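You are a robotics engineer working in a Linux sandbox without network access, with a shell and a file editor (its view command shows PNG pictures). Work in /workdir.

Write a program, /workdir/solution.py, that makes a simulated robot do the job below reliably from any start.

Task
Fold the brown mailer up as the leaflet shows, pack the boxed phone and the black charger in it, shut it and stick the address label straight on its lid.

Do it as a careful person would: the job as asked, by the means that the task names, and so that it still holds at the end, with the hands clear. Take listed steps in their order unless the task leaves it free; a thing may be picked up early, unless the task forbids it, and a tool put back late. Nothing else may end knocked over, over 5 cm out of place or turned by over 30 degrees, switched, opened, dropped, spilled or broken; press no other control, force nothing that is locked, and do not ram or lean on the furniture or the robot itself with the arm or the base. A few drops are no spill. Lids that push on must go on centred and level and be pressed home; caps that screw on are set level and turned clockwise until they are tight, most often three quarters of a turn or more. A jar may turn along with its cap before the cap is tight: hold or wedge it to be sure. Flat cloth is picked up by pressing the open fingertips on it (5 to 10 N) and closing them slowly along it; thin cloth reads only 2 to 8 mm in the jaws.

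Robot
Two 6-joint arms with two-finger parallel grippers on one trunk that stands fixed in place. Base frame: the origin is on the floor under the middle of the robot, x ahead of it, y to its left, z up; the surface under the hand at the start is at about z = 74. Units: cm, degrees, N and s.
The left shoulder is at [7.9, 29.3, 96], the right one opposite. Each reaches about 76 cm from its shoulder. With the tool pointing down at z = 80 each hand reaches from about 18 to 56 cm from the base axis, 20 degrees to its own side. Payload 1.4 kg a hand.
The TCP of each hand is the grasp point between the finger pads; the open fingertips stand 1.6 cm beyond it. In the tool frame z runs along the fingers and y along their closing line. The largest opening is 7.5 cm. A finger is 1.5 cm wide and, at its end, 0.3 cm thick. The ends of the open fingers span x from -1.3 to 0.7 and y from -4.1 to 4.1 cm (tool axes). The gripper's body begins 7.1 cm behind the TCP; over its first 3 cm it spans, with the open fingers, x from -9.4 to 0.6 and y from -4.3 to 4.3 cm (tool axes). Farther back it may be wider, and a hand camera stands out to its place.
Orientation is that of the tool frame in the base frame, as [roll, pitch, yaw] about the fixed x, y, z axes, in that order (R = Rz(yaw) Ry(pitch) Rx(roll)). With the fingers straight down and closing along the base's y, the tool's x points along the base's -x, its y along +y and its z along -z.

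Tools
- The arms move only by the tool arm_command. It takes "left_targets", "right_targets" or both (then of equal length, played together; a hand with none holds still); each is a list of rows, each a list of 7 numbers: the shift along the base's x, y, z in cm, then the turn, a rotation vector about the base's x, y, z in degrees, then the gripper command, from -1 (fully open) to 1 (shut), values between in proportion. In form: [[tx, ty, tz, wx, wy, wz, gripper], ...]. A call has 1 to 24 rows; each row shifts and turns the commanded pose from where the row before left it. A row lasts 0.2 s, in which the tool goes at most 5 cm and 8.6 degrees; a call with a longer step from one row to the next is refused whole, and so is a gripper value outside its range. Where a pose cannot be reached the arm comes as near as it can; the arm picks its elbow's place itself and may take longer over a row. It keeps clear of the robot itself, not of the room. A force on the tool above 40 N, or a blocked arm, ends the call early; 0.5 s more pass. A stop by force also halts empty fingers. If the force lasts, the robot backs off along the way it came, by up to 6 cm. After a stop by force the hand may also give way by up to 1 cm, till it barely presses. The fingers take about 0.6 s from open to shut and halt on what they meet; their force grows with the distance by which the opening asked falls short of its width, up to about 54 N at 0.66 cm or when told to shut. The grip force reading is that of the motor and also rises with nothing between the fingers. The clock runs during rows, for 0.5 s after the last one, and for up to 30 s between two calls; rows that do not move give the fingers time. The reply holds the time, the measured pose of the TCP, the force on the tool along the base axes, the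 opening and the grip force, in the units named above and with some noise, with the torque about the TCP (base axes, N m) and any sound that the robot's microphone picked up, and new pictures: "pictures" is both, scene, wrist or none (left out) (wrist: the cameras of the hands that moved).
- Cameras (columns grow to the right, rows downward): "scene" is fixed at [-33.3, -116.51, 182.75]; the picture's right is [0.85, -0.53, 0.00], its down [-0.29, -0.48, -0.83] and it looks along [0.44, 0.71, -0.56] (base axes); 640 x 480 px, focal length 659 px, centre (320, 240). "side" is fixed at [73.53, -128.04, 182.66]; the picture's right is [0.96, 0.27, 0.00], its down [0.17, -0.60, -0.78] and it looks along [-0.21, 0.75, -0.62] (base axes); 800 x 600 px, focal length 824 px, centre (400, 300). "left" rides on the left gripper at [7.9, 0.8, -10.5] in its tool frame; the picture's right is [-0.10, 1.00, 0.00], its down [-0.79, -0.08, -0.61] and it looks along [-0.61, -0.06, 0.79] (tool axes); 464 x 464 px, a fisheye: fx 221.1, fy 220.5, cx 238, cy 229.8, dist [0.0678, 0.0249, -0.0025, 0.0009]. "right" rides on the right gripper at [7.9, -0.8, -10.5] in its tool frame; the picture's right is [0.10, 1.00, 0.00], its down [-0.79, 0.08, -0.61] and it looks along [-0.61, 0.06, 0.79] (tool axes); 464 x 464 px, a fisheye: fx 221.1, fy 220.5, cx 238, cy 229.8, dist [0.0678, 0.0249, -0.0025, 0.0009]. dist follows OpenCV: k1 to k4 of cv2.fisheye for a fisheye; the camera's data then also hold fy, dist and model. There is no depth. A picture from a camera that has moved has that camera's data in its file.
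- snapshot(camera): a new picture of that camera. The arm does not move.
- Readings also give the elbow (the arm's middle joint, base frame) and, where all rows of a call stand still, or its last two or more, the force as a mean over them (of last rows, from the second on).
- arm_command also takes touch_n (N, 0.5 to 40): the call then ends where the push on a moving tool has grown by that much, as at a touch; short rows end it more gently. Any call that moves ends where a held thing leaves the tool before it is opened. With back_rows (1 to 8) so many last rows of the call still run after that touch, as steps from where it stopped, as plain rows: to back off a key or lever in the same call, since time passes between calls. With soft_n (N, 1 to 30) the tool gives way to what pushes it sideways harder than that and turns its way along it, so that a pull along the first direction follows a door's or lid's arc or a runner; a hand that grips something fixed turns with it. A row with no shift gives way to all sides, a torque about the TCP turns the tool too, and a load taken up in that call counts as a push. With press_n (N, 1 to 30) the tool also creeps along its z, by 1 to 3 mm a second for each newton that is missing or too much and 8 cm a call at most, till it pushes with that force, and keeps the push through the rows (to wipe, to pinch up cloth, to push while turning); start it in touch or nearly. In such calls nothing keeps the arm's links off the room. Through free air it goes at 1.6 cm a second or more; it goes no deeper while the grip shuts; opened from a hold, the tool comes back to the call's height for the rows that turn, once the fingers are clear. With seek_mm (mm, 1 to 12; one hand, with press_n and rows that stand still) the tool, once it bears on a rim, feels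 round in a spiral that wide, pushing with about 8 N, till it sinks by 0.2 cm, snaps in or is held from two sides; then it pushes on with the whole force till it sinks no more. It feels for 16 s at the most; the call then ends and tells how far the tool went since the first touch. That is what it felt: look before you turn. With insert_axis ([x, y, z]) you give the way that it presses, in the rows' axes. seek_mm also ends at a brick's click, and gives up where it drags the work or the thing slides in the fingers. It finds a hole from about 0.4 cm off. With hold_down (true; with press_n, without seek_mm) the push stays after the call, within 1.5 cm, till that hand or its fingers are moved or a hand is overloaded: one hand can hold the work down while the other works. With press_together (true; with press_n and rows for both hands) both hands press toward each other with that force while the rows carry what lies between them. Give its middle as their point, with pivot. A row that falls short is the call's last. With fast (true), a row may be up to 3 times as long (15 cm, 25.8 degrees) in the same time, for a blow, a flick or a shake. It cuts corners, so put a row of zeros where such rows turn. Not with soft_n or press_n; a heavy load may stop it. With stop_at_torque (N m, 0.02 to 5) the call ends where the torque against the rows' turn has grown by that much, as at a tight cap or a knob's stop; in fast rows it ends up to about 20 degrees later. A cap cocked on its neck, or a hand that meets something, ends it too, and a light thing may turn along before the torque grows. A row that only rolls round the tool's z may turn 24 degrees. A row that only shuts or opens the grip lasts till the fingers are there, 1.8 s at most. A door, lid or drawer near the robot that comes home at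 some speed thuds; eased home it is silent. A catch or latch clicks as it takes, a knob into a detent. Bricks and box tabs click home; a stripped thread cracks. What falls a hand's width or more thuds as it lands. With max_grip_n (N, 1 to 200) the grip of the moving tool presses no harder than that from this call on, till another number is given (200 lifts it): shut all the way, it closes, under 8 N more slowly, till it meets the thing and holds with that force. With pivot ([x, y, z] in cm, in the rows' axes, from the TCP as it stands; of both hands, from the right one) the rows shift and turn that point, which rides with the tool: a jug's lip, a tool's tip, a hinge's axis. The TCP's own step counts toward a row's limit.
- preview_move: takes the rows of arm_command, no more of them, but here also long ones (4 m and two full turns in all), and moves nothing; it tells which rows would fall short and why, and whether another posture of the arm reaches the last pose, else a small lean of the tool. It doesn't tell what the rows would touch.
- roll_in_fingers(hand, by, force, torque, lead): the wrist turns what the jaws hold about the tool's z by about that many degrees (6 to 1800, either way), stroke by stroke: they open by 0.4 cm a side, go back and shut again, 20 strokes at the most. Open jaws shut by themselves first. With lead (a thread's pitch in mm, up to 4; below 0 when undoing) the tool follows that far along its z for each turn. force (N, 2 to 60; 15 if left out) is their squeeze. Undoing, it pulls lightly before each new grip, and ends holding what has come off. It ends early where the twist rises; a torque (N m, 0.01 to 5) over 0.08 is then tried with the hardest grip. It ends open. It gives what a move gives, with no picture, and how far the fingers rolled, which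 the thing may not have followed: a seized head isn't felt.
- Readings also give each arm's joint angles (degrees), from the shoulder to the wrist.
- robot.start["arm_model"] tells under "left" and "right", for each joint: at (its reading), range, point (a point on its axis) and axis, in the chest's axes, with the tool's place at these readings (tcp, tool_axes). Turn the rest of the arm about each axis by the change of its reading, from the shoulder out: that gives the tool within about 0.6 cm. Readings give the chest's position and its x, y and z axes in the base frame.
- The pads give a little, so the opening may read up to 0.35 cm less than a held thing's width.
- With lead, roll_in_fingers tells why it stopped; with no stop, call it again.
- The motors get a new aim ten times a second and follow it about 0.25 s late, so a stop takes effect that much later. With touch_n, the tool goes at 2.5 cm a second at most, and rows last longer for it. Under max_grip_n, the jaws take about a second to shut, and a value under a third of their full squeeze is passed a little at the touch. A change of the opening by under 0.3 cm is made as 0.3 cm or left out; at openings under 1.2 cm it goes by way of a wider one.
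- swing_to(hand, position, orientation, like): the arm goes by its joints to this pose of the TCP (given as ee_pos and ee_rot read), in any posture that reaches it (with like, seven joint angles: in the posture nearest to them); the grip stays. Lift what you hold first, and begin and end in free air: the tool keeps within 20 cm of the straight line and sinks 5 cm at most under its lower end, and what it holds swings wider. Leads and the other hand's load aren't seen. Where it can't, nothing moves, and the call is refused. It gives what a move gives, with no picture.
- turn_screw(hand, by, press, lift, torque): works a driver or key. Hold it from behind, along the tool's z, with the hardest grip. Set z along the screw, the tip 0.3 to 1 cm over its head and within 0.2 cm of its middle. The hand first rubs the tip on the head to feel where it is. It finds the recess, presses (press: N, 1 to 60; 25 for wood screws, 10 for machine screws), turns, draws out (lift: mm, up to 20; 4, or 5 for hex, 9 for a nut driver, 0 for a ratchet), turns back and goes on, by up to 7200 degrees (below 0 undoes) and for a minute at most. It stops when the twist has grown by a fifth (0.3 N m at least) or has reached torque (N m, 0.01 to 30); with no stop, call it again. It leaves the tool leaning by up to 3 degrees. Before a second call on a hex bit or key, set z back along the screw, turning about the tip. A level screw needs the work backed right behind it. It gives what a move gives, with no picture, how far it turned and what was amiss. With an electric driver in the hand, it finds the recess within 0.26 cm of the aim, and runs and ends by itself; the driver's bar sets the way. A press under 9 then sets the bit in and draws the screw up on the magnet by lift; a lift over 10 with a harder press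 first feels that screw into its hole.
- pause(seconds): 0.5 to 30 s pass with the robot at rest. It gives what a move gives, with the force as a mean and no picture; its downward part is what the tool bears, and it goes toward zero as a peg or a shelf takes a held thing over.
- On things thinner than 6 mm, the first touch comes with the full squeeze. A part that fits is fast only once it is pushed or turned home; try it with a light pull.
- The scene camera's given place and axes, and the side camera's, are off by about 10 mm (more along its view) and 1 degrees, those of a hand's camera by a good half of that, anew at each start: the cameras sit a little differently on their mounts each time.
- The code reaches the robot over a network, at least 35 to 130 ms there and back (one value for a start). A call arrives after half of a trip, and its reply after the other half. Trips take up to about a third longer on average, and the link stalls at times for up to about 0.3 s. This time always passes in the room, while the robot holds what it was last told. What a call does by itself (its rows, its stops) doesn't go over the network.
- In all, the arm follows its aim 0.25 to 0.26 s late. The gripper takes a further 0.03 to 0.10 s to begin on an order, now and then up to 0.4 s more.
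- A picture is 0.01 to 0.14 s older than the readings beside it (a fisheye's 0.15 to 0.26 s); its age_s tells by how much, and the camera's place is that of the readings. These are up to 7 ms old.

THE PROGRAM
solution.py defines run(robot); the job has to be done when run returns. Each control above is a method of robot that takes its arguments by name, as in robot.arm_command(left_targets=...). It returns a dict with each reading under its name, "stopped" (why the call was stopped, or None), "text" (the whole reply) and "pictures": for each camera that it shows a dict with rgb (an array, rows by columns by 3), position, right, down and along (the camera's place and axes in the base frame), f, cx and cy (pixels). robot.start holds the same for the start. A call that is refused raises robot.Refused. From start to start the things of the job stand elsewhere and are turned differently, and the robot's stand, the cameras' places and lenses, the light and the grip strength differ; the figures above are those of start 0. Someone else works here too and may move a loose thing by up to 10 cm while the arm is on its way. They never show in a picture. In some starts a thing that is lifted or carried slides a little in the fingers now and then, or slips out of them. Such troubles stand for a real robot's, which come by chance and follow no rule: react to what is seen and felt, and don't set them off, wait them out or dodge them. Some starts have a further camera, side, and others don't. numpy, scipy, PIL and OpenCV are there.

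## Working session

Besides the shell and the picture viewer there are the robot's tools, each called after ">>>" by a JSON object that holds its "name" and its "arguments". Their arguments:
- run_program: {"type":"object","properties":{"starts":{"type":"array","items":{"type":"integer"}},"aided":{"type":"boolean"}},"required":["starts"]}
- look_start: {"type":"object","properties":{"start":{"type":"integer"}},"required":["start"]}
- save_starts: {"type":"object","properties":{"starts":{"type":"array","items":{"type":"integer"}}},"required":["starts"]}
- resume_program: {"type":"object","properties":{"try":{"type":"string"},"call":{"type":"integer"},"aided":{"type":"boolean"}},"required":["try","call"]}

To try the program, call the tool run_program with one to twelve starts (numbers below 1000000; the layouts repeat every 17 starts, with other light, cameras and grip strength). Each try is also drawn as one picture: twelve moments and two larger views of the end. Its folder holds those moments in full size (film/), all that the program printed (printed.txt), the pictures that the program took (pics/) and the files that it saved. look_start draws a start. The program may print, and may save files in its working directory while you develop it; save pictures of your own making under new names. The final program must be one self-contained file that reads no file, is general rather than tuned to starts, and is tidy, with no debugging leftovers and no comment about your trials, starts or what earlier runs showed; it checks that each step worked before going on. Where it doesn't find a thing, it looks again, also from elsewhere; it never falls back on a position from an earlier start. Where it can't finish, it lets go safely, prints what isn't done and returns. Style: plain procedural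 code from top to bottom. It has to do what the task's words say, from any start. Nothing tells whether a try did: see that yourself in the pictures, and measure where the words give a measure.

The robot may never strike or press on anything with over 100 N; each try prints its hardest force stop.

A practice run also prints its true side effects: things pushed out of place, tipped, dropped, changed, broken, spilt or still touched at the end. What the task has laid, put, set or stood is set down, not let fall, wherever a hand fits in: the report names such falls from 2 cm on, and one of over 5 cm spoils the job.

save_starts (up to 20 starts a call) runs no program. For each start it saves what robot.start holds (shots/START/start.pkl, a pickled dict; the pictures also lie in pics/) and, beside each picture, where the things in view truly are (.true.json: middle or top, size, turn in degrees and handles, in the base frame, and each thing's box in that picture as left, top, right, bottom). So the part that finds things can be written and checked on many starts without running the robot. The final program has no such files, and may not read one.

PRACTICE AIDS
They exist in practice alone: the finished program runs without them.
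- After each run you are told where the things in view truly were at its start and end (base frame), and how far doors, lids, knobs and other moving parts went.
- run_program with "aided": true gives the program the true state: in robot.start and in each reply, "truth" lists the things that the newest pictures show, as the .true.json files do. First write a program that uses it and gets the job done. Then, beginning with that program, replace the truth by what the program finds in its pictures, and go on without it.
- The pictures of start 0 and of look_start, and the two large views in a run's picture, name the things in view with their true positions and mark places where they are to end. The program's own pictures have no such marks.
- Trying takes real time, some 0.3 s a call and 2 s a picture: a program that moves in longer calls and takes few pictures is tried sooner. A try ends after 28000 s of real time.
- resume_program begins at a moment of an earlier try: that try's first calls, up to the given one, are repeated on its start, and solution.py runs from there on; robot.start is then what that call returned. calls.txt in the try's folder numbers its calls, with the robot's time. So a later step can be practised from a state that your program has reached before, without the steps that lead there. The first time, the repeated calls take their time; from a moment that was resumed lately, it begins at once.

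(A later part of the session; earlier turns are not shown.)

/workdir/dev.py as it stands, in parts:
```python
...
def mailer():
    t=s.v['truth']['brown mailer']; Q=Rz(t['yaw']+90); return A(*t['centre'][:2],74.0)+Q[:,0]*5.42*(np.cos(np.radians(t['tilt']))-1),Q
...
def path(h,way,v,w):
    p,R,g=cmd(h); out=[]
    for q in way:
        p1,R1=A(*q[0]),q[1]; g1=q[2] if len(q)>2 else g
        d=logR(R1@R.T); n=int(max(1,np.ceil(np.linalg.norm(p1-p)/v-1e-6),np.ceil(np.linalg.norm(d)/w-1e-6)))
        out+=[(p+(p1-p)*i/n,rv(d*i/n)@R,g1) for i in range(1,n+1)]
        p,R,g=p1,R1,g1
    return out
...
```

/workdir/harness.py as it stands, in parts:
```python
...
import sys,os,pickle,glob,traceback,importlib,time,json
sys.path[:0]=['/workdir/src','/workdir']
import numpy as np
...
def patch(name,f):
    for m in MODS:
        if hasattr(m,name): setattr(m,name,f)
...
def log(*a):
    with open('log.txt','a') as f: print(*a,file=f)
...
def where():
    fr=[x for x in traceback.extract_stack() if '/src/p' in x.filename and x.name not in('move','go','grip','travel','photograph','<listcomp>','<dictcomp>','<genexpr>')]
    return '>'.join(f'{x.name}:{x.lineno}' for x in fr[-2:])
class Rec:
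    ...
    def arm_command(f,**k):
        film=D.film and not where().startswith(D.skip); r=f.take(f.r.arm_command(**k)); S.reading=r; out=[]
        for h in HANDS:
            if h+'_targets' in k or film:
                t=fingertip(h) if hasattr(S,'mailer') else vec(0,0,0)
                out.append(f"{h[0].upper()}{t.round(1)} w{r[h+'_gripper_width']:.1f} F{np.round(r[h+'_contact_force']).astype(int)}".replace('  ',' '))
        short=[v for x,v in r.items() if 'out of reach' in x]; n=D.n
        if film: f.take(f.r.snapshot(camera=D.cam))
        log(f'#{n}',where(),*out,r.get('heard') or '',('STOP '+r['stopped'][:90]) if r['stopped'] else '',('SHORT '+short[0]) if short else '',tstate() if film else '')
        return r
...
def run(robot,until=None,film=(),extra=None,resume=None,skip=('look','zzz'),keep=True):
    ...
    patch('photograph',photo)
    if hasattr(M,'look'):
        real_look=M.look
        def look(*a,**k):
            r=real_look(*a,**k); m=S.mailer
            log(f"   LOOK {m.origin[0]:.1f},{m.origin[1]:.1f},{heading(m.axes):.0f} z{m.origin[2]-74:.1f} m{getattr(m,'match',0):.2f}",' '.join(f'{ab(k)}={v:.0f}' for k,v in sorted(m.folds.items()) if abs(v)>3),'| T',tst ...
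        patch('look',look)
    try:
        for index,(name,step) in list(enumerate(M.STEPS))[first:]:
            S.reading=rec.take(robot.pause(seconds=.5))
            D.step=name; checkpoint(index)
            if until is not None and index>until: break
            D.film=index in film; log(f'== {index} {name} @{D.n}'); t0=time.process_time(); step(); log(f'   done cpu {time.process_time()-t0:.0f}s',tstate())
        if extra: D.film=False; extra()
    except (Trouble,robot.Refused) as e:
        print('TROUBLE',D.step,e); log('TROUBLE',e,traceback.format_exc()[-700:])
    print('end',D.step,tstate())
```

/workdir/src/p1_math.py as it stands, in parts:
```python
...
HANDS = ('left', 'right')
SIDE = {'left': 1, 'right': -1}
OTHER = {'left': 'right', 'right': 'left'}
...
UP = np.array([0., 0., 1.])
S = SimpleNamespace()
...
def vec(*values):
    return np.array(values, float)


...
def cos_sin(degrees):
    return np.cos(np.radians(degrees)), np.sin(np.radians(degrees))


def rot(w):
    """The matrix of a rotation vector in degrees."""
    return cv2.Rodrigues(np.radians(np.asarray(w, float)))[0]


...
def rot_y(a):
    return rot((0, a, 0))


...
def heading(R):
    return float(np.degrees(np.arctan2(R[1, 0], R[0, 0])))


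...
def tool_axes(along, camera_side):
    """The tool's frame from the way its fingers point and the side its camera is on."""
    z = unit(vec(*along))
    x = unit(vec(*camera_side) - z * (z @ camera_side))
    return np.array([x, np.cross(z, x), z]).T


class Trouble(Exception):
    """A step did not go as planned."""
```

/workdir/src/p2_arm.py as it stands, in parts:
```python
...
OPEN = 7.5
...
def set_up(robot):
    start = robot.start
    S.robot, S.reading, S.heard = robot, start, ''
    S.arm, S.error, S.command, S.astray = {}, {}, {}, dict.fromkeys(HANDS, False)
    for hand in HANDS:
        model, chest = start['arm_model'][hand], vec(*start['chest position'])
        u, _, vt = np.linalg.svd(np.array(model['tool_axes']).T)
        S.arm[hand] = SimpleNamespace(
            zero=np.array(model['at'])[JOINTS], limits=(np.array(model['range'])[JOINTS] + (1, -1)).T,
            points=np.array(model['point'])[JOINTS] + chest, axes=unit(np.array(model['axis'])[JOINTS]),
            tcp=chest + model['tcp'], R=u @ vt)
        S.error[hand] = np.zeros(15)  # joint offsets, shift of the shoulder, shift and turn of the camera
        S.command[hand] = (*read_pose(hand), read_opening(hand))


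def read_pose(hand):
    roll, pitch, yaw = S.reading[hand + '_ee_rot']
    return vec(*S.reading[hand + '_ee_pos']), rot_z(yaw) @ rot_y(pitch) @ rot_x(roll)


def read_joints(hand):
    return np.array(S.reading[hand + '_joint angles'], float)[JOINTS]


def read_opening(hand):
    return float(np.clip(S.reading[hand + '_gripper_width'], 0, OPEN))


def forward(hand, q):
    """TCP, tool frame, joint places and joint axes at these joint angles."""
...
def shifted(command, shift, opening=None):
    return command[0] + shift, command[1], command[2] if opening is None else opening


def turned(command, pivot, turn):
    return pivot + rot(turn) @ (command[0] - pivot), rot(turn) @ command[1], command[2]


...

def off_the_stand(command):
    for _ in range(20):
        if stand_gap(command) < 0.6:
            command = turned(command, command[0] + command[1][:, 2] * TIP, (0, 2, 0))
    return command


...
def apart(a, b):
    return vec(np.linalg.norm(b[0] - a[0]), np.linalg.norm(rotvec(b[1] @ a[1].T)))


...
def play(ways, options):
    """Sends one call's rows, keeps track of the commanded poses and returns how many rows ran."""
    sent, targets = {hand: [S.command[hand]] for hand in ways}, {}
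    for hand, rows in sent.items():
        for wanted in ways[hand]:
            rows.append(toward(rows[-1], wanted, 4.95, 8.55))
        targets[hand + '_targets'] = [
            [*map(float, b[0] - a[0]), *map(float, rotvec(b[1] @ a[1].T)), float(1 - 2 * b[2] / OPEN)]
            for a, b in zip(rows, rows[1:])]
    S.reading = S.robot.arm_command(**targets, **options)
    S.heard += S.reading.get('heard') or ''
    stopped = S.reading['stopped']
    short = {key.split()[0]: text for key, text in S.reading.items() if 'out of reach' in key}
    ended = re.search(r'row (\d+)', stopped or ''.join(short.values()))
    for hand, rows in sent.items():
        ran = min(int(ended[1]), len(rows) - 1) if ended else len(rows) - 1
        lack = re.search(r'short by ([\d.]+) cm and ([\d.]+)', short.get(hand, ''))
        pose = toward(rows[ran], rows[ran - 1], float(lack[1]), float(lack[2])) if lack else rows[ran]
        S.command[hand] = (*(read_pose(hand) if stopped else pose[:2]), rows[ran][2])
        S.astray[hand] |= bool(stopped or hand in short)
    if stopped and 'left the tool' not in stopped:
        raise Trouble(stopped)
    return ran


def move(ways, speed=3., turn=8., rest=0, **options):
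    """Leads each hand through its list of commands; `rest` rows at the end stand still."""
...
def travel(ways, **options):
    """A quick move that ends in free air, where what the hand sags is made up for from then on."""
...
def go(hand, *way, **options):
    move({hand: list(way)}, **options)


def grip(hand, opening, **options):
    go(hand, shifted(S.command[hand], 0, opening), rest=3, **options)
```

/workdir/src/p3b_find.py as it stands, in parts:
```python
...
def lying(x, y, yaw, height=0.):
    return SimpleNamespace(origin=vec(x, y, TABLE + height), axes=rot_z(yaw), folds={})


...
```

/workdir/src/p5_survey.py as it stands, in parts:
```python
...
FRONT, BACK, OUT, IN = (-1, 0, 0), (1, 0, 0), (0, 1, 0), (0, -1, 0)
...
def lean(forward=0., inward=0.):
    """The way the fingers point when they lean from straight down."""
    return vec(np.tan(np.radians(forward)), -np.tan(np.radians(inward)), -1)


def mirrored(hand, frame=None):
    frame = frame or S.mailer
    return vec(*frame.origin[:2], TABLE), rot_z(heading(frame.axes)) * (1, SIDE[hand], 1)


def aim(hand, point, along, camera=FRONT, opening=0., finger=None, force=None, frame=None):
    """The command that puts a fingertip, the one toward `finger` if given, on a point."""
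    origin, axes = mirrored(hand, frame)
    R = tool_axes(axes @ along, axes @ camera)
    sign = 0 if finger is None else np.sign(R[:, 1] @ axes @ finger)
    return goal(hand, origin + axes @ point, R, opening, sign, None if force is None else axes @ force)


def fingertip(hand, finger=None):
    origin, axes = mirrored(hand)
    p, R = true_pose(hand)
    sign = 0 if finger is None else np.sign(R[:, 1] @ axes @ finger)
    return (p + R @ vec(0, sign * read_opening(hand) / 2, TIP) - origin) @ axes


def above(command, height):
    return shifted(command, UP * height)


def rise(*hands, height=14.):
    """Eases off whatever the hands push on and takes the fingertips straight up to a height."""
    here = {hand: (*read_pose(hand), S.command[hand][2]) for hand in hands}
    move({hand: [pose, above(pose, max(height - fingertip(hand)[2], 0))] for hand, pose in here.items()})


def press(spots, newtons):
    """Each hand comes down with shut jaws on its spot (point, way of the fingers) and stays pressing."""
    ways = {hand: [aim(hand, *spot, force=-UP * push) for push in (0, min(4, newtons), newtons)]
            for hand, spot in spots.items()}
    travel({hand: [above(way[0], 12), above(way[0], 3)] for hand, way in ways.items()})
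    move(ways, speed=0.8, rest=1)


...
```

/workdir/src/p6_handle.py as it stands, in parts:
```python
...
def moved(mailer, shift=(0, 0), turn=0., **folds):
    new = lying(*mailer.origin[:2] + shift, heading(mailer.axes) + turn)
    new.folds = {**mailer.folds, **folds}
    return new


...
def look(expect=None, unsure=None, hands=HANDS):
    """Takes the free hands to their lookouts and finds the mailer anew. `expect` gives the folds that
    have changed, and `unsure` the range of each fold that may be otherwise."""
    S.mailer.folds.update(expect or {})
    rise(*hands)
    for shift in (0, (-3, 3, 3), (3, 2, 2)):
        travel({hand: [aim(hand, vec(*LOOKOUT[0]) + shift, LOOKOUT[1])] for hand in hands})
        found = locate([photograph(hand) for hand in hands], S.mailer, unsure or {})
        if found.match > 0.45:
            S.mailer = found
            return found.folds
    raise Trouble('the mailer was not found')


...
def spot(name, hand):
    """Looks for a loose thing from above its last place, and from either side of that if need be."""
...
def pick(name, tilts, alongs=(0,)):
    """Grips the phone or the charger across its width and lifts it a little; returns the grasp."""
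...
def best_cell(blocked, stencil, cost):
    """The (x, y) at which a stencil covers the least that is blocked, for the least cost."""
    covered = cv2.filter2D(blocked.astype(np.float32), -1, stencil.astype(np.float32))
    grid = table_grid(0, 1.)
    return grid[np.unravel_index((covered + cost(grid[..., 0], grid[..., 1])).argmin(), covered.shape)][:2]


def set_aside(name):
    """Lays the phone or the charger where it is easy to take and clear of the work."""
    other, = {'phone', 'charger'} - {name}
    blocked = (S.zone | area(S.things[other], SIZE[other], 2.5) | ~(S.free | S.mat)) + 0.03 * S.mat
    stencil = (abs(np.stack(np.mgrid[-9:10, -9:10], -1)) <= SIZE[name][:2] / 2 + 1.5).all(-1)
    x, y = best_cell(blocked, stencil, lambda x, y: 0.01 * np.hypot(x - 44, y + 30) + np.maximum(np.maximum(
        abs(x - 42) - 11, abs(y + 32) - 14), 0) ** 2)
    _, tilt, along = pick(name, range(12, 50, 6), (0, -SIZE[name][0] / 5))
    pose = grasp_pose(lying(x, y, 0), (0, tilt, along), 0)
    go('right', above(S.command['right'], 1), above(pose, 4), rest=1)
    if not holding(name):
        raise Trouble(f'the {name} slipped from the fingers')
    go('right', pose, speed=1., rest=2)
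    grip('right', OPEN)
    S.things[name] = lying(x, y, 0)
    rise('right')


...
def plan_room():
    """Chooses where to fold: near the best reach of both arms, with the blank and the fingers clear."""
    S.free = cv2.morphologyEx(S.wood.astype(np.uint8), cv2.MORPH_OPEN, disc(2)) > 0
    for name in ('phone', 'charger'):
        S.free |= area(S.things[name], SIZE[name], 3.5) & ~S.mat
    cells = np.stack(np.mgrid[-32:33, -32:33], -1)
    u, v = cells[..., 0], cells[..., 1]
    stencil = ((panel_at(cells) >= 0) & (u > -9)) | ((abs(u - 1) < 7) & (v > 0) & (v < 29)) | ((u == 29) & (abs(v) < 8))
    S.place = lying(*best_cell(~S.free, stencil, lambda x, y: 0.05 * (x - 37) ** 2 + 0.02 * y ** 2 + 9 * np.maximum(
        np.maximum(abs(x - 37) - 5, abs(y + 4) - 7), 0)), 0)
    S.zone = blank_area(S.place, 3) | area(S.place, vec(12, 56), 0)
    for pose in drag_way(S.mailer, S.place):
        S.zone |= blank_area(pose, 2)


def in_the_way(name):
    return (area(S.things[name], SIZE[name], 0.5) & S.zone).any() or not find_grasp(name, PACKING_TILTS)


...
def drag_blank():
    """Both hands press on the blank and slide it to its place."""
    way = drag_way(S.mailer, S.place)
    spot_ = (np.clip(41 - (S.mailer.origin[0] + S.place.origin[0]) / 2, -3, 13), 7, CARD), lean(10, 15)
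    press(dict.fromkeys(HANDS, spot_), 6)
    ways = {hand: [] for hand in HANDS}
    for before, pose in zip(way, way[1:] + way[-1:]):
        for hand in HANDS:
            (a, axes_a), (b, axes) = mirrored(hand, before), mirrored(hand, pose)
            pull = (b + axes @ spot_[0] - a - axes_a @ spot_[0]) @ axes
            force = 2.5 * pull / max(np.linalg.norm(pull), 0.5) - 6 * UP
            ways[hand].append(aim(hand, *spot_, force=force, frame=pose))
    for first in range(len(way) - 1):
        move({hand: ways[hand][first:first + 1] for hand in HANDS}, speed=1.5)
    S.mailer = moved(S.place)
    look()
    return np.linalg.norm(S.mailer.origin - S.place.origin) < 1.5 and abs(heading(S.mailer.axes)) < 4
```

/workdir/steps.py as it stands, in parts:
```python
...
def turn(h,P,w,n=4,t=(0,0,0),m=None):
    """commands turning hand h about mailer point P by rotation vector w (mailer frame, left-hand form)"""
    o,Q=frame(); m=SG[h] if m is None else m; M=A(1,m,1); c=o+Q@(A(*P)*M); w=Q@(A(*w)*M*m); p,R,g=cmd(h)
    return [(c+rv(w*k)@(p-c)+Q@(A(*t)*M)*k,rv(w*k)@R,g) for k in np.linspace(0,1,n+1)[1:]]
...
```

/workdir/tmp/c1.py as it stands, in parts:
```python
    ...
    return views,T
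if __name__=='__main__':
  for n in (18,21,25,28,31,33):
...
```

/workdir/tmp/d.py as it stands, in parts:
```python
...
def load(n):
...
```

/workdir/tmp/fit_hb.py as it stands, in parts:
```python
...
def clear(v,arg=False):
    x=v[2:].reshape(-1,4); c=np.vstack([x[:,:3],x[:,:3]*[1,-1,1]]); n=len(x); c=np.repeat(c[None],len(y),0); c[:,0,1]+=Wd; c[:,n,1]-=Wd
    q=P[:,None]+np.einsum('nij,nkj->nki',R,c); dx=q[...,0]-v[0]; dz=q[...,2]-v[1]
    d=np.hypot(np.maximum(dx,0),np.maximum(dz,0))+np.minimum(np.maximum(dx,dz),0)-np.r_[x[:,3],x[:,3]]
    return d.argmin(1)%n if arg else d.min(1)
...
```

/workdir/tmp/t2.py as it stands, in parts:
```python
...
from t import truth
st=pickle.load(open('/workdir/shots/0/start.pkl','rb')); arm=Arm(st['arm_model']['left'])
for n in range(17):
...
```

```bash
cd /workdir; cat > src/p7_fold.py <<'E'
from p6_handle import *


# ---------------------------------------------------------------- folding the box
# A crease springs back to about half of the furthest that it has been bent, so what has to stay
# up by itself is first folded flat.

def fold(name):
    return S.mailer.folds.get(name, 0)


def fold_back_ear(hand):
    """Lifts the flat ear's edge by the friction of a finger's pad, then pushes the ear over and flat."""
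    def pose(out, height, tilt, force=None):
        return aim(hand, (7.8, EAR_V + out, height), lean(12, tilt), opening=5, finger=OUT, force=force)

    press({OTHER[hand]: ((8, 6, CARD), lean(15, 10))}, 12)
    travel({hand: [above(pose(6.5, 0, 15), 10), above(pose(6.5, 0, 15), 3)]})
    if fold(hand + ' back ear') < 12:
        go(hand, pose(6.5, 0, 15), pose(6.5, 0, 15, (0, 0, -4)), speed=1, rest=1)
        go(hand, pose(5.07, 0, 15, (0, -2, -4)), pose(5.07, 0, 15, (0, -8, -3)), speed=1, rest=1)
        flick = []
        for angle in (14, 28, 42, 55):
            c, s = cos_sin(angle)
            flick.append(pose(5.07 * c, 5.07 * s + 0.7, 15 - 0.4 * angle, (0, -8 * c, -5.6 * s)))
        go(hand, *flick, speed=4.9, turn=8.5)
        go(hand, pose(7, 5, 25), pose(6.3, 1, 25))
    way = [pose(6.3, 0, 25, (0, 0, -3)), pose(4, 0, 25, (0, -3, -2)), pose(3.3, 1.2, 25, (0, -2, 0))]
    for angle in range(40, 161, 20):
        c, s = cos_sin(angle)
        way.append(pose(3.6 * c, 3.6 * s + CARD, 25 - 0.06 * angle, (0, -1.5 * s, 1.5 * c)))
    go(hand, *way, pose(-3.6, 0.6, 15, (0, 0, -8)), speed=1.5, rest=1)
    go(hand, pose(-3.6, 0.9, 15), pose(-1, 6, 15), pose(2, 9, 15))


def back_ear_stands(hand):
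    name = hand + ' back ear'
    return 72 < look({name: 90}, {name: (0, 120)})[name] < 115


def back_ear_pose(hand, angle, tilt, opening=0., push=0.):
    """Jaws round the standing back ear, when the back wall is at this angle."""
    c, s = cos_sin(angle)
    point = (DEPTH + 3.3 * c - 2.9 * s, EAR_V, CARD / 2 + 3.3 * s + 2.9 * c)
    return aim(hand, point, lean(tilt, 0), opening=opening, force=-UP * push)


def turn_back_wall(hand, start, end, tilt):
    """Takes a back ear in the jaws and turns the back wall with it."""
    travel({hand: [above(back_ear_pose(hand, start, tilt + 8, 4.5), 7)]})
    go(hand, back_ear_pose(hand, start, tilt, 4.5), rest=1)
    grip(hand, 0, max_grip_n=200)
    if S.pinching:
        let_go(S.pinching)
    S.pinching = hand
    go(hand, *[back_ear_pose(hand, angle, tilt + angle - start, push=3) for angle in np.linspace(start, end, 9)], rest=2)


def let_go(hand):
    """Opens the jaws on a piece of card and draws them off it."""
    go(hand, (*read_pose(hand), S.command[hand][2]), speed=1.5)
    grip(hand, 4)
    go(hand, shifted(S.command[hand], UP * 2 - S.command[hand][1][:, 2] * 7))
    S.pinching = None if S.pinching == hand else S.pinching


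def crease_back_wall():
    """Bends the back wall for good, so that the lid's weight can tip the front of the blank up."""
    start = fold('back')
    turn_back_wall('right', start, start + 54 - fold('base'), 1)
    go('right', *[back_ear_pose('right', start + angle, 1 + angle, push=1) for angle in (45, 36, 27, 19)], rest=1)
    let_go('right')


def back_wall_creased():
    folds = look({'base': 0, 'back': 0}, {'base': (0, 32), 'back': (0, 32)})
    return folds['base'] + folds['back'] > 12


def push_front_wall(start, end):
    """The left hand's near finger pushes the front wall round its crease, as hard as that takes."""
    def pose(angle, force=None, radius=4.7):
        c, s = cos_sin(angle)
        point = (-DEPTH - radius * c - 0.3 * s, 3.5, 0.45 + radius * s - 0.3 * c)
        return aim('left', point, lean(20 - 0.15 * max(angle - 45, 0), 28), OUT, 6, FRONT, force)

    angle, push = start, 2.
    for _ in range(24):
        c, s = cos_sin(angle)
        go('left', pose(min(angle + 14, end), (push * s, 0, push * c)), speed=1.2)
        u, _, z = fingertip('left', FRONT)
        before, angle = angle, np.degrees(np.arctan2(z - 0.45, -DEPTH - u)) + 4
        if angle > end - 4:
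            break
        push = np.clip(push + 0.2 * (14 - angle + before), 1, 12)
    if end > 150:
        go('left', pose(178, (0, 0, -11), 4.6), speed=1, rest=1)
    go('left', *[pose(back) for back in np.arange(min(angle, 170), 0.57 * end - 30, -15)], speed=2)


def fold_front_wall():
    def pose(u, height):
        return aim('left', (u, 3.5, max(height, 0.6)), lean(18, 28), OUT, 6, FRONT)

    if fold('front') < 22:
        slope = np.tan(np.radians(fold('base') + fold('back')))
        press({'right': ((8.5, 0.5, CARD), lean(8, 24))}, 4)
        travel({'left': [above(pose(-13, 18.4 * slope - 2.5), 9), pose(-13, 18.4 * slope - 2.5)]})
        go('left', pose(-11.3, 16.7 * slope - 2.1), pose(-10, 15.4 * slope - 2.4), speed=1, rest=1)
        rise('right', height=9)
        press({'right': ((-2.2, 0.5, CARD), lean(5, 28))}, 13)
        push_front_wall(30, 90)
        rise('right', height=9)
        press({'right': ((2.8, 0.5, CARD), lean(5, 28))}, 14)
        push_front_wall(25, 170)
    else:
        c, s = cos_sin(fold('front'))
        press({'right': ((2.8, 0.5, CARD), lean(5, 28))}, 14)
        before = pose(-DEPTH - 6.5 * c - 1.8, 4.7 * s - 1)
        travel({'left': [above(before, 9), before]})
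        push_front_wall(fold('front') - 20, 170)


def front_wall_stands():
    expect = {'front': 88, 'left front ear': -35, 'right front ear': -35}
    return 74 < look(expect, {'base': (0, 32), 'back': (0, 32), 'front': (0, 110), 'left front ear': (-50, 10),
                              'right front ear': (-50, 10)})['front'] < 110


def fold_front_ear(hand):
    """Turns the ear of the standing front wall inward in the jaws, then pinches it flat on the wall."""
    wall = rot_y(fold('front') - 90)

    def gripped(angle, opening, jaws=None, radius=3.9):
        (c, s), (jaw_c, jaw_s) = cos_sin(angle), cos_sin(angle if jaws is None else jaws)
        point = vec(-DEPTH, EAR_V, CARD / 2) + wall @ (radius * s, radius * c, 3.4)
        return aim(hand, point, wall @ -UP, wall @ (-jaw_s, -jaw_c, 0), opening, (-jaw_c, jaw_s, 0))

    def swept(angle, opening, push=0.):
        c, s = cos_sin(angle)
        point = (-DEPTH + 3.3 * s - 0.9 * max(c, 0) - 0.2 * min(c, 0), EAR_V + 3.3 * c + 1.8 * s * s, 3.4)
        return aim(hand, point, lean(0, 22), OUT, opening, BACK, vec(c, -s, 0) * push)

    press({OTHER[hand]: ((-0.5, 13, CARD), lean(12, 8))}, 12)
    if fold(hand + ' front ear') < 62:
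        travel({hand: [above(gripped(-62, OPEN, 35, 3.6), 9), gripped(-62, OPEN, 35, 3.6)]})
        closing = zip((-45, -30, -15, 0, 8, 15, 25, 35), (7, 6, 5, 4, 3, 2, 1, 0.5))
        go(hand, *[gripped(angle, opening, 35, 3.6) for angle, opening in closing], speed=1, rest=1, max_grip_n=25)
        go(hand, gripped(35, 0), rest=3)
        go(hand, *[gripped(angle, 0) for angle in range(50, 151, 10)], rest=1)
        go(hand, *[gripped(angle, 0) for angle in range(140, 89, -10)])
        go(hand, gripped(90, 3), gripped(90, 3), above(gripped(90, 3), 6), max_grip_n=200)
    go(hand, above(swept(60, 7), 7), swept(60, 7))
    closing = zip((80, 100, 120, 135, 150, 165), (7, 7, 6, 4.5, 3, 2))
    go(hand, *[swept(angle, opening, 1) for angle, opening in closing], speed=0.8, rest=1)
    go(hand, aim(hand, (0.15 - DEPTH, 6.2, 3.4), lean(0, 22), OUT), speed=0.5, rest=4, max_grip_n=200)
    go(hand, *[swept(angle, opening) for angle, opening in ((165, 2), (140, 4), (120, 6), (90, 7))], speed=1)
    go(hand, above(swept(80, 7), 7), speed=2)


def front_ear_stands(hand):
    name = hand + ' front ear'
    return look({name: 92}, {'base': (0, 32), 'back': (0, 32), name: (-50, 110)})[name] > 80


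def hold_back_wall_up():
    """Leaves the right hand holding the back wall upright by its ear; the left wrist starts the turn."""
    angle = fold('back')
    if angle < 38:
        turn_back_wall('left', angle, 50, -2)
        angle = 48
    turn_back_wall('right', angle, 89, angle - 48)
    look({'base': 0, 'back': 88}, {'back': (70, 100)}, hands=('left',))


def hold_wall(hand):
    def pose(opening, push=0.):
        return aim(hand, (-1.5, 9.53, 3.6), lean(22, 0), opening=opening, force=-UP * push)

    travel({hand: [above(pose(4), 7)]})
    go(hand, pose(4), rest=1)
    grip(hand, 0, max_grip_n=200)
    go(hand, pose(0, 4), speed=1, rest=1)
    S.pinching = hand


def raise_side(hand):
    """The other hand rocks the box so that a finger gets under the side, which it then pushes up."""
    def pose(angle, radius, push=0.):
        c, s = cos_sin(angle)
        return aim(hand, (-1, WIDTH + radius * c + 0.3 * s, radius * s - 0.3 * c), lean(15, 20), opening=6,
                   finger=OUT, force=vec(0, -s, c) * push)

    holder, level = OTHER[hand], S.command[OTHER[hand]]
    origin, axes = mirrored(holder)
    go(holder, turned(level, origin + axes[:, 1] * WIDTH, axes[:, 0] * 6 * SIDE[hand]), rest=1)
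    travel({hand: [above(pose(9, 15.7), 10), pose(9, 15.7)]})
    go(hand, pose(8.5, 12.8), speed=1, rest=1)
    move({hand: [pose(angle, 12, 1.5) for angle in (20, 30, 40)], holder: [level]}, speed=1.2, rest=1)
    go(hand, *[pose(angle, 11.3, 1.5) for angle in range(50, 111, 10)], speed=1.5, rest=1)
    go(hand, pose(80, 11.7), pose(55, 12.3), pose(45, 15.7), above(pose(45, 15.7), 7), speed=2.5)


def roll_side(hand):
    """Rolls the side's outer half in over the ears, then draws it down till its tabs click in."""
    def pose(angle, tilt, opening, push=3., top=(9.5, 6.65)):
        c, s = cos_sin(angle)
        point = (-1.5, top[0] + 4.3 * c + 0.45 * s, top[1] + 4.3 * s - 0.45 * c)
        return aim(hand, point, lean(22 / cos_sin(tilt)[0] ** 0.8, tilt), FRONT, opening, IN, vec(0, -s, c) * push)

    def astride(v, opening):
        return aim(hand, (-1.5, v, 1.1), lean(22, 0), opening=opening)

    behind = pose(50, 45, 2, 0, (17.5, 4.5))
    travel({hand: [above(behind, 6), behind]})
    go(hand, pose(70, 48, 4, 1, (14.5, 5.3)), pose(85, 52, 6, 1, (12, 6.3)), pose(100, 55, 7, 2), pose(120, 55, 7),
       pose(135, 52, 7), pose(150, 46, 6.7), pose(165, 40, 6.4), pose(180, 32, 6), speed=1.2, rest=1)
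    go(hand, pose(195, 24, 5.6, 2), pose(210, 16, 5, 1), pose(225, 10, 4.2, 1), pose(240, 5, 3.4, 0), speed=1, rest=1)
    go(hand, astride(8.7, 3.2), speed=0.5, rest=1, max_grip_n=200)
    go(hand, astride(9.1, 2.2), astride(9.5, 0), speed=0.5, rest=4)
    point, S.heard = fingertip(hand), ''
    grip(hand, 0, max_grip_n=10)
    for push in (8, 16, 20, 24):
        if S.heard.count('click') < 2:
            go(hand, aim(hand, point, lean(22, 0), force=-UP * push), speed=1, rest=1)
    let_go(hand)


def fold_side(hand):
    if hand == 'left':
        hold_back_wall_up()
    else:
        hold_wall('left')
    raise_side(hand)
    roll_side(hand)
    let_go(OTHER[hand])


def side_locked(hand):
    wall, rim, liner = (f'{hand} {part}' for part in ('wall', 'rim', 'liner'))
    folds = look({wall: 90, rim: 82, liner: 98, 'base': 0, 'back': 88, 'front': 89},
                 {'back': (30, 100), wall: (0, 100), liner: (0, 100)})
    return folds[wall] > 80 and folds[rim] + folds[liner] > 165
E
cat > src/p9_main.py <<'E'
from functools import partial
from p7_fold import *


# ---------------------------------------------------------------- the job

def make_room():
    plan_room()
    for name in ('charger', 'phone'):
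        if in_the_way(name):
            set_aside(name)


def room_made():
    rise(*HANDS)
    for name in ('charger', 'phone'):
        spot(name, 'right')
    look()
    return not (in_the_way('charger') or in_the_way('phone'))


def blank_in_place():
    look()
    return np.linalg.norm(S.mailer.origin - S.place.origin) < 1.5 and abs(heading(S.mailer.axes)) < 4


def for_hands(text, act, check, hands=HANDS):
    return [(text.format(hand), partial(act, hand), partial(check, hand)) for hand in hands]


STEPS = [
    ('find the things', survey, lambda: True),
    ('make room', make_room, room_made),
    ('slide the blank to its place', drag_blank, blank_in_place),
    *for_hands('fold the {} back ear', fold_back_ear, back_ear_stands),
    ('crease the back wall', crease_back_wall, back_wall_creased),
    ('fold the front wall', fold_front_wall, front_wall_stands),
    *for_hands('fold the {} front ear', fold_front_ear, front_ear_stands),
    *for_hands('roll the {} side in', fold_side, side_locked),
]


def back_off():
    for hand in HANDS:
        let_go(hand)


def carry_out(name, act, check):
    for _ in range(4):
        try:
            act()
        except (Trouble, S.robot.Refused) as trouble:
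            print(f'Trouble trying to {name}: {trouble}')
            back_off()
        if check():
            return
    raise Trouble('it failed four times')
E
python - <<'E'
p='/workdir/src/p6_handle.py'; s=open(p).read()
a=s.index("    S.mailer = moved(S.place)\n"); s=s[:a]+"    S.mailer = moved(S.place)\n"
s=s.replace("""    x, y = best_cell(blocked, stencil, lambda x, y: 0.01 * np.hypot(x - 44, y + 30) + np.maximum(np.maximum(
        abs(x - 42) - 11, abs(y + 32) - 14), 0) ** 2)
    _, tilt, along = pick(name, range(12, 50, 6), (0, -SIZE[name][0] / 5))
""","""    _, tilt, along = pick(name, (12, 6, 18, 0, 24, -6, 30, -12, 36, 42, 48), (0, -SIZE[name][0] / 5))
    x, y = best_cell(blocked, stencil, lambda x, y: 0.01 * np.hypot(x - 44, y + 30) + np.max(
        [x - 48 - 0.4 * min(tilt, 12), 34 - x, abs(y + 32) - 14, 0 * x], 0) ** 2)
""")
s=s.replace("((u == 29) & (abs(v) < 8))","((u == 29) & (abs(v) < 8)) | (\n        (v == -24) & (abs(u) < 5))")
open(p,'w').write(s)
p='/workdir/src/p2_arm.py'; s=open(p).read()
s=s.replace("S.robot, S.reading, S.heard = robot, start, ''","S.robot, S.reading, S.heard, S.pinching = robot, start, '', None")
open(p,'w').write(s)
p='/workdir/harness.py'; s=open(p).read()
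s=s.replace("for index,(name,step) in list","for index,(name,act,check) in list").replace("step(); log","M.carry_out(name,act,check); log")
s=s.replace("    try:\n        for index","    M.print=lambda *a:(print(*a),log(*a))\n    try:\n        for index")
s=s.replace("('move','go','grip','travel',","('move','play','carry_out','go','grip','travel',")
open(p,'w').write(s)
E
cat > dry.py <<'E'
# offline reach / hand-hand check: python dry.py FIRST LAST  x,y ...
import sys,os,pickle,traceback
sys.path[:0]=['/workdir']; os.makedirs('/tmp/dry',exist_ok=True); os.chdir('/tmp/dry')
from harness import *
import p2_arm
from scipy.spatial.transform import Rotation as Rot
X=np.array([[0,.3,1,.7],[-1,.7,-2,1.3],[-3,1,-5,2],[7.9,0,-10.5,2.5],[-7.5,2.5,-8.5,2],[-1,2.5,-8.5,2],[-3,0,-13,3.5],[-3,0,-18,3.5],[-8,0,-12,2.5],[3,0,-13,1.5],[-3,0,-23,3.5]],float)
C=np.vstack([X[:,:3],X[:,:3]*[1,-1,1]]); RR=np.r_[X[:,3],X[:,3]]
def balls(p,R,w):
    c=C.copy(); c[:3,1]+=w/2; c[len(X):len(X)+3,1]-=w/2; return p+c@R.T
W={}
def warn(kind,val):
    fr=[x for x in traceback.extract_stack() if re.search('src/p[6-9]',x.filename) and x.name[0]!='<' and x.name not in('pose','carry_out')]
    k=(f'{fr[-1].name}:{fr[-1].lineno}',kind); W[k]=max(W.get(k,-99),round(float(val),1))
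class Fake:
    Refused=Trouble
    def __init__(f):
        st=pickle.load(open('/workdir/shots/0/start.pkl','rb')); f.start=st
        f.st={h:[vec(35,17*SIDE[h],95),tool_axes(lean(),FRONT),0.] for h in HANDS}; f.q={}
    def reply(f):
        r={'time':0,'stopped':None,'text':'','heard':'click, click'}
        for h in HANDS:
            p,R,w=f.st[h]; r.update({h+'_ee_pos':p,h+'_ee_rot':Rot.from_matrix(R).as_euler('xyz',degrees=True),h+'_contact_force':[0,0,0],h+'_gripper_width':max(w,getattr(f,'held',0)),h+'_joint angles':np.insert(f.q.get(h,S.arm[h].zero),2,0)})
        return r
    def pause(f,**k): return f.reply()
    def arm_command(f,**k):
        for i in range(max(len(k.get(h+'_targets',[])) for h in HANDS)):
            for h in HANDS:
                if h+'_targets' in k or h not in f.q:
                    r=k.get(h+'_targets',[[0]*6+[1]]*24)[i]; p,R,g=f.st[h]; f.st[h]=[p+r[:3],rot(r[3:6])@R,(1-r[6])*3.75]
                    f.q[h],e,a=real_inverse(h,*f.st[h][:2],np.zeros(3))
                    if a>2 or e>.3: warn(h[0]+' rowreach',a+10*e)
                    lo=(balls(*f.st[h])[:,2]-RR)[np.arange(22)%11>2].min()-74
                    if lo<0: warn(h[0]+' low',-lo)
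            d=(np.linalg.norm(balls(*f.st['left'])[:,None]-balls(*f.st['right'])[None],axis=-1)-RR[:,None]-RR).min()
            if d<.6: warn('hands',.6-d)
            for h in HANDS:
                P=forward(h,f.q[h])[2]; L=np.array([P[2]+(P[3]-P[2])*t for t in np.linspace(0,1,7)]+[P[4]]); g=OTHER[h]
                P=forward(g,f.q[g])[2]; B=np.vstack([balls(*f.st[g]),[P[2]+(P[3]-P[2])*t for t in np.linspace(0,1,7)],[P[4]]])
                e=(np.linalg.norm(L[:,None]-B[None],axis=-1)-4-np.r_[RR,[4]*8]).min()
                if e<3: warn('arms',3-e)
        return f.reply()
real_inverse=p2_arm.inverse; real_off=p2_arm.off_the_stand
def inv(h,*a):
    q,e,l=real_inverse(h,*a)
    if l>1: warn(h[0]+' lean',l)
    return q,e,l
def off(c):
    o=real_off(c)
    if apart(c,o)[1]>1: warn('stand',apart(c,o)[1])
    return o
patch('inverse',inv); patch('off_the_stand',off); patch('photograph',lambda h:None)
def loc(views,m,unsure):
    m.match=1
    if 'base' in unsure and m.folds.get('back',0)<30: m.folds.update(base=17,back=0)
    return m
patch('locate',loc)
def setup(x,y,yaw=0):
    f=Fake(); set_up(f); S.reading=f.reply(); S.command={h:tuple(f.st[h]) for h in HANDS}; S.mailer=lying(x,y,yaw); S.place=lying(x,y,0); W.clear(); return f
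if __name__=='__main__':
  for a in sys.argv[3:]:
    setup(*map(float,a.split(','))); i0=int(sys.argv[1])
    if i0>5: S.mailer.folds.update(base=17,back=0,front=85*(i0>6))
    for name,act,check in M.STEPS[i0:int(sys.argv[2])+1]:
        try: act(); check()
        except Trouble as e: print(a,name,'TROUBLE',e)
    print(a,'; '.join(f'{k[0]} {k[1]} {v}' for k,v in W.items()))
E
time python dry.py 3 10 37,0 33,0 37,-8 40,0
```

```text
37,0 
33,0 fold_front_wall:108 stand 4.0; let_go:63 stand 8.0; roll_side:216 stand 2.0; roll_side:218 stand 2.0; roll_side:219 stand 2.0; roll_side:220 stand 2.0; hold_wall:183 stand 4.0
37,-8 
40,0 
real	0m9.897s
user	0m9.908s
sys	0m0.076s
```

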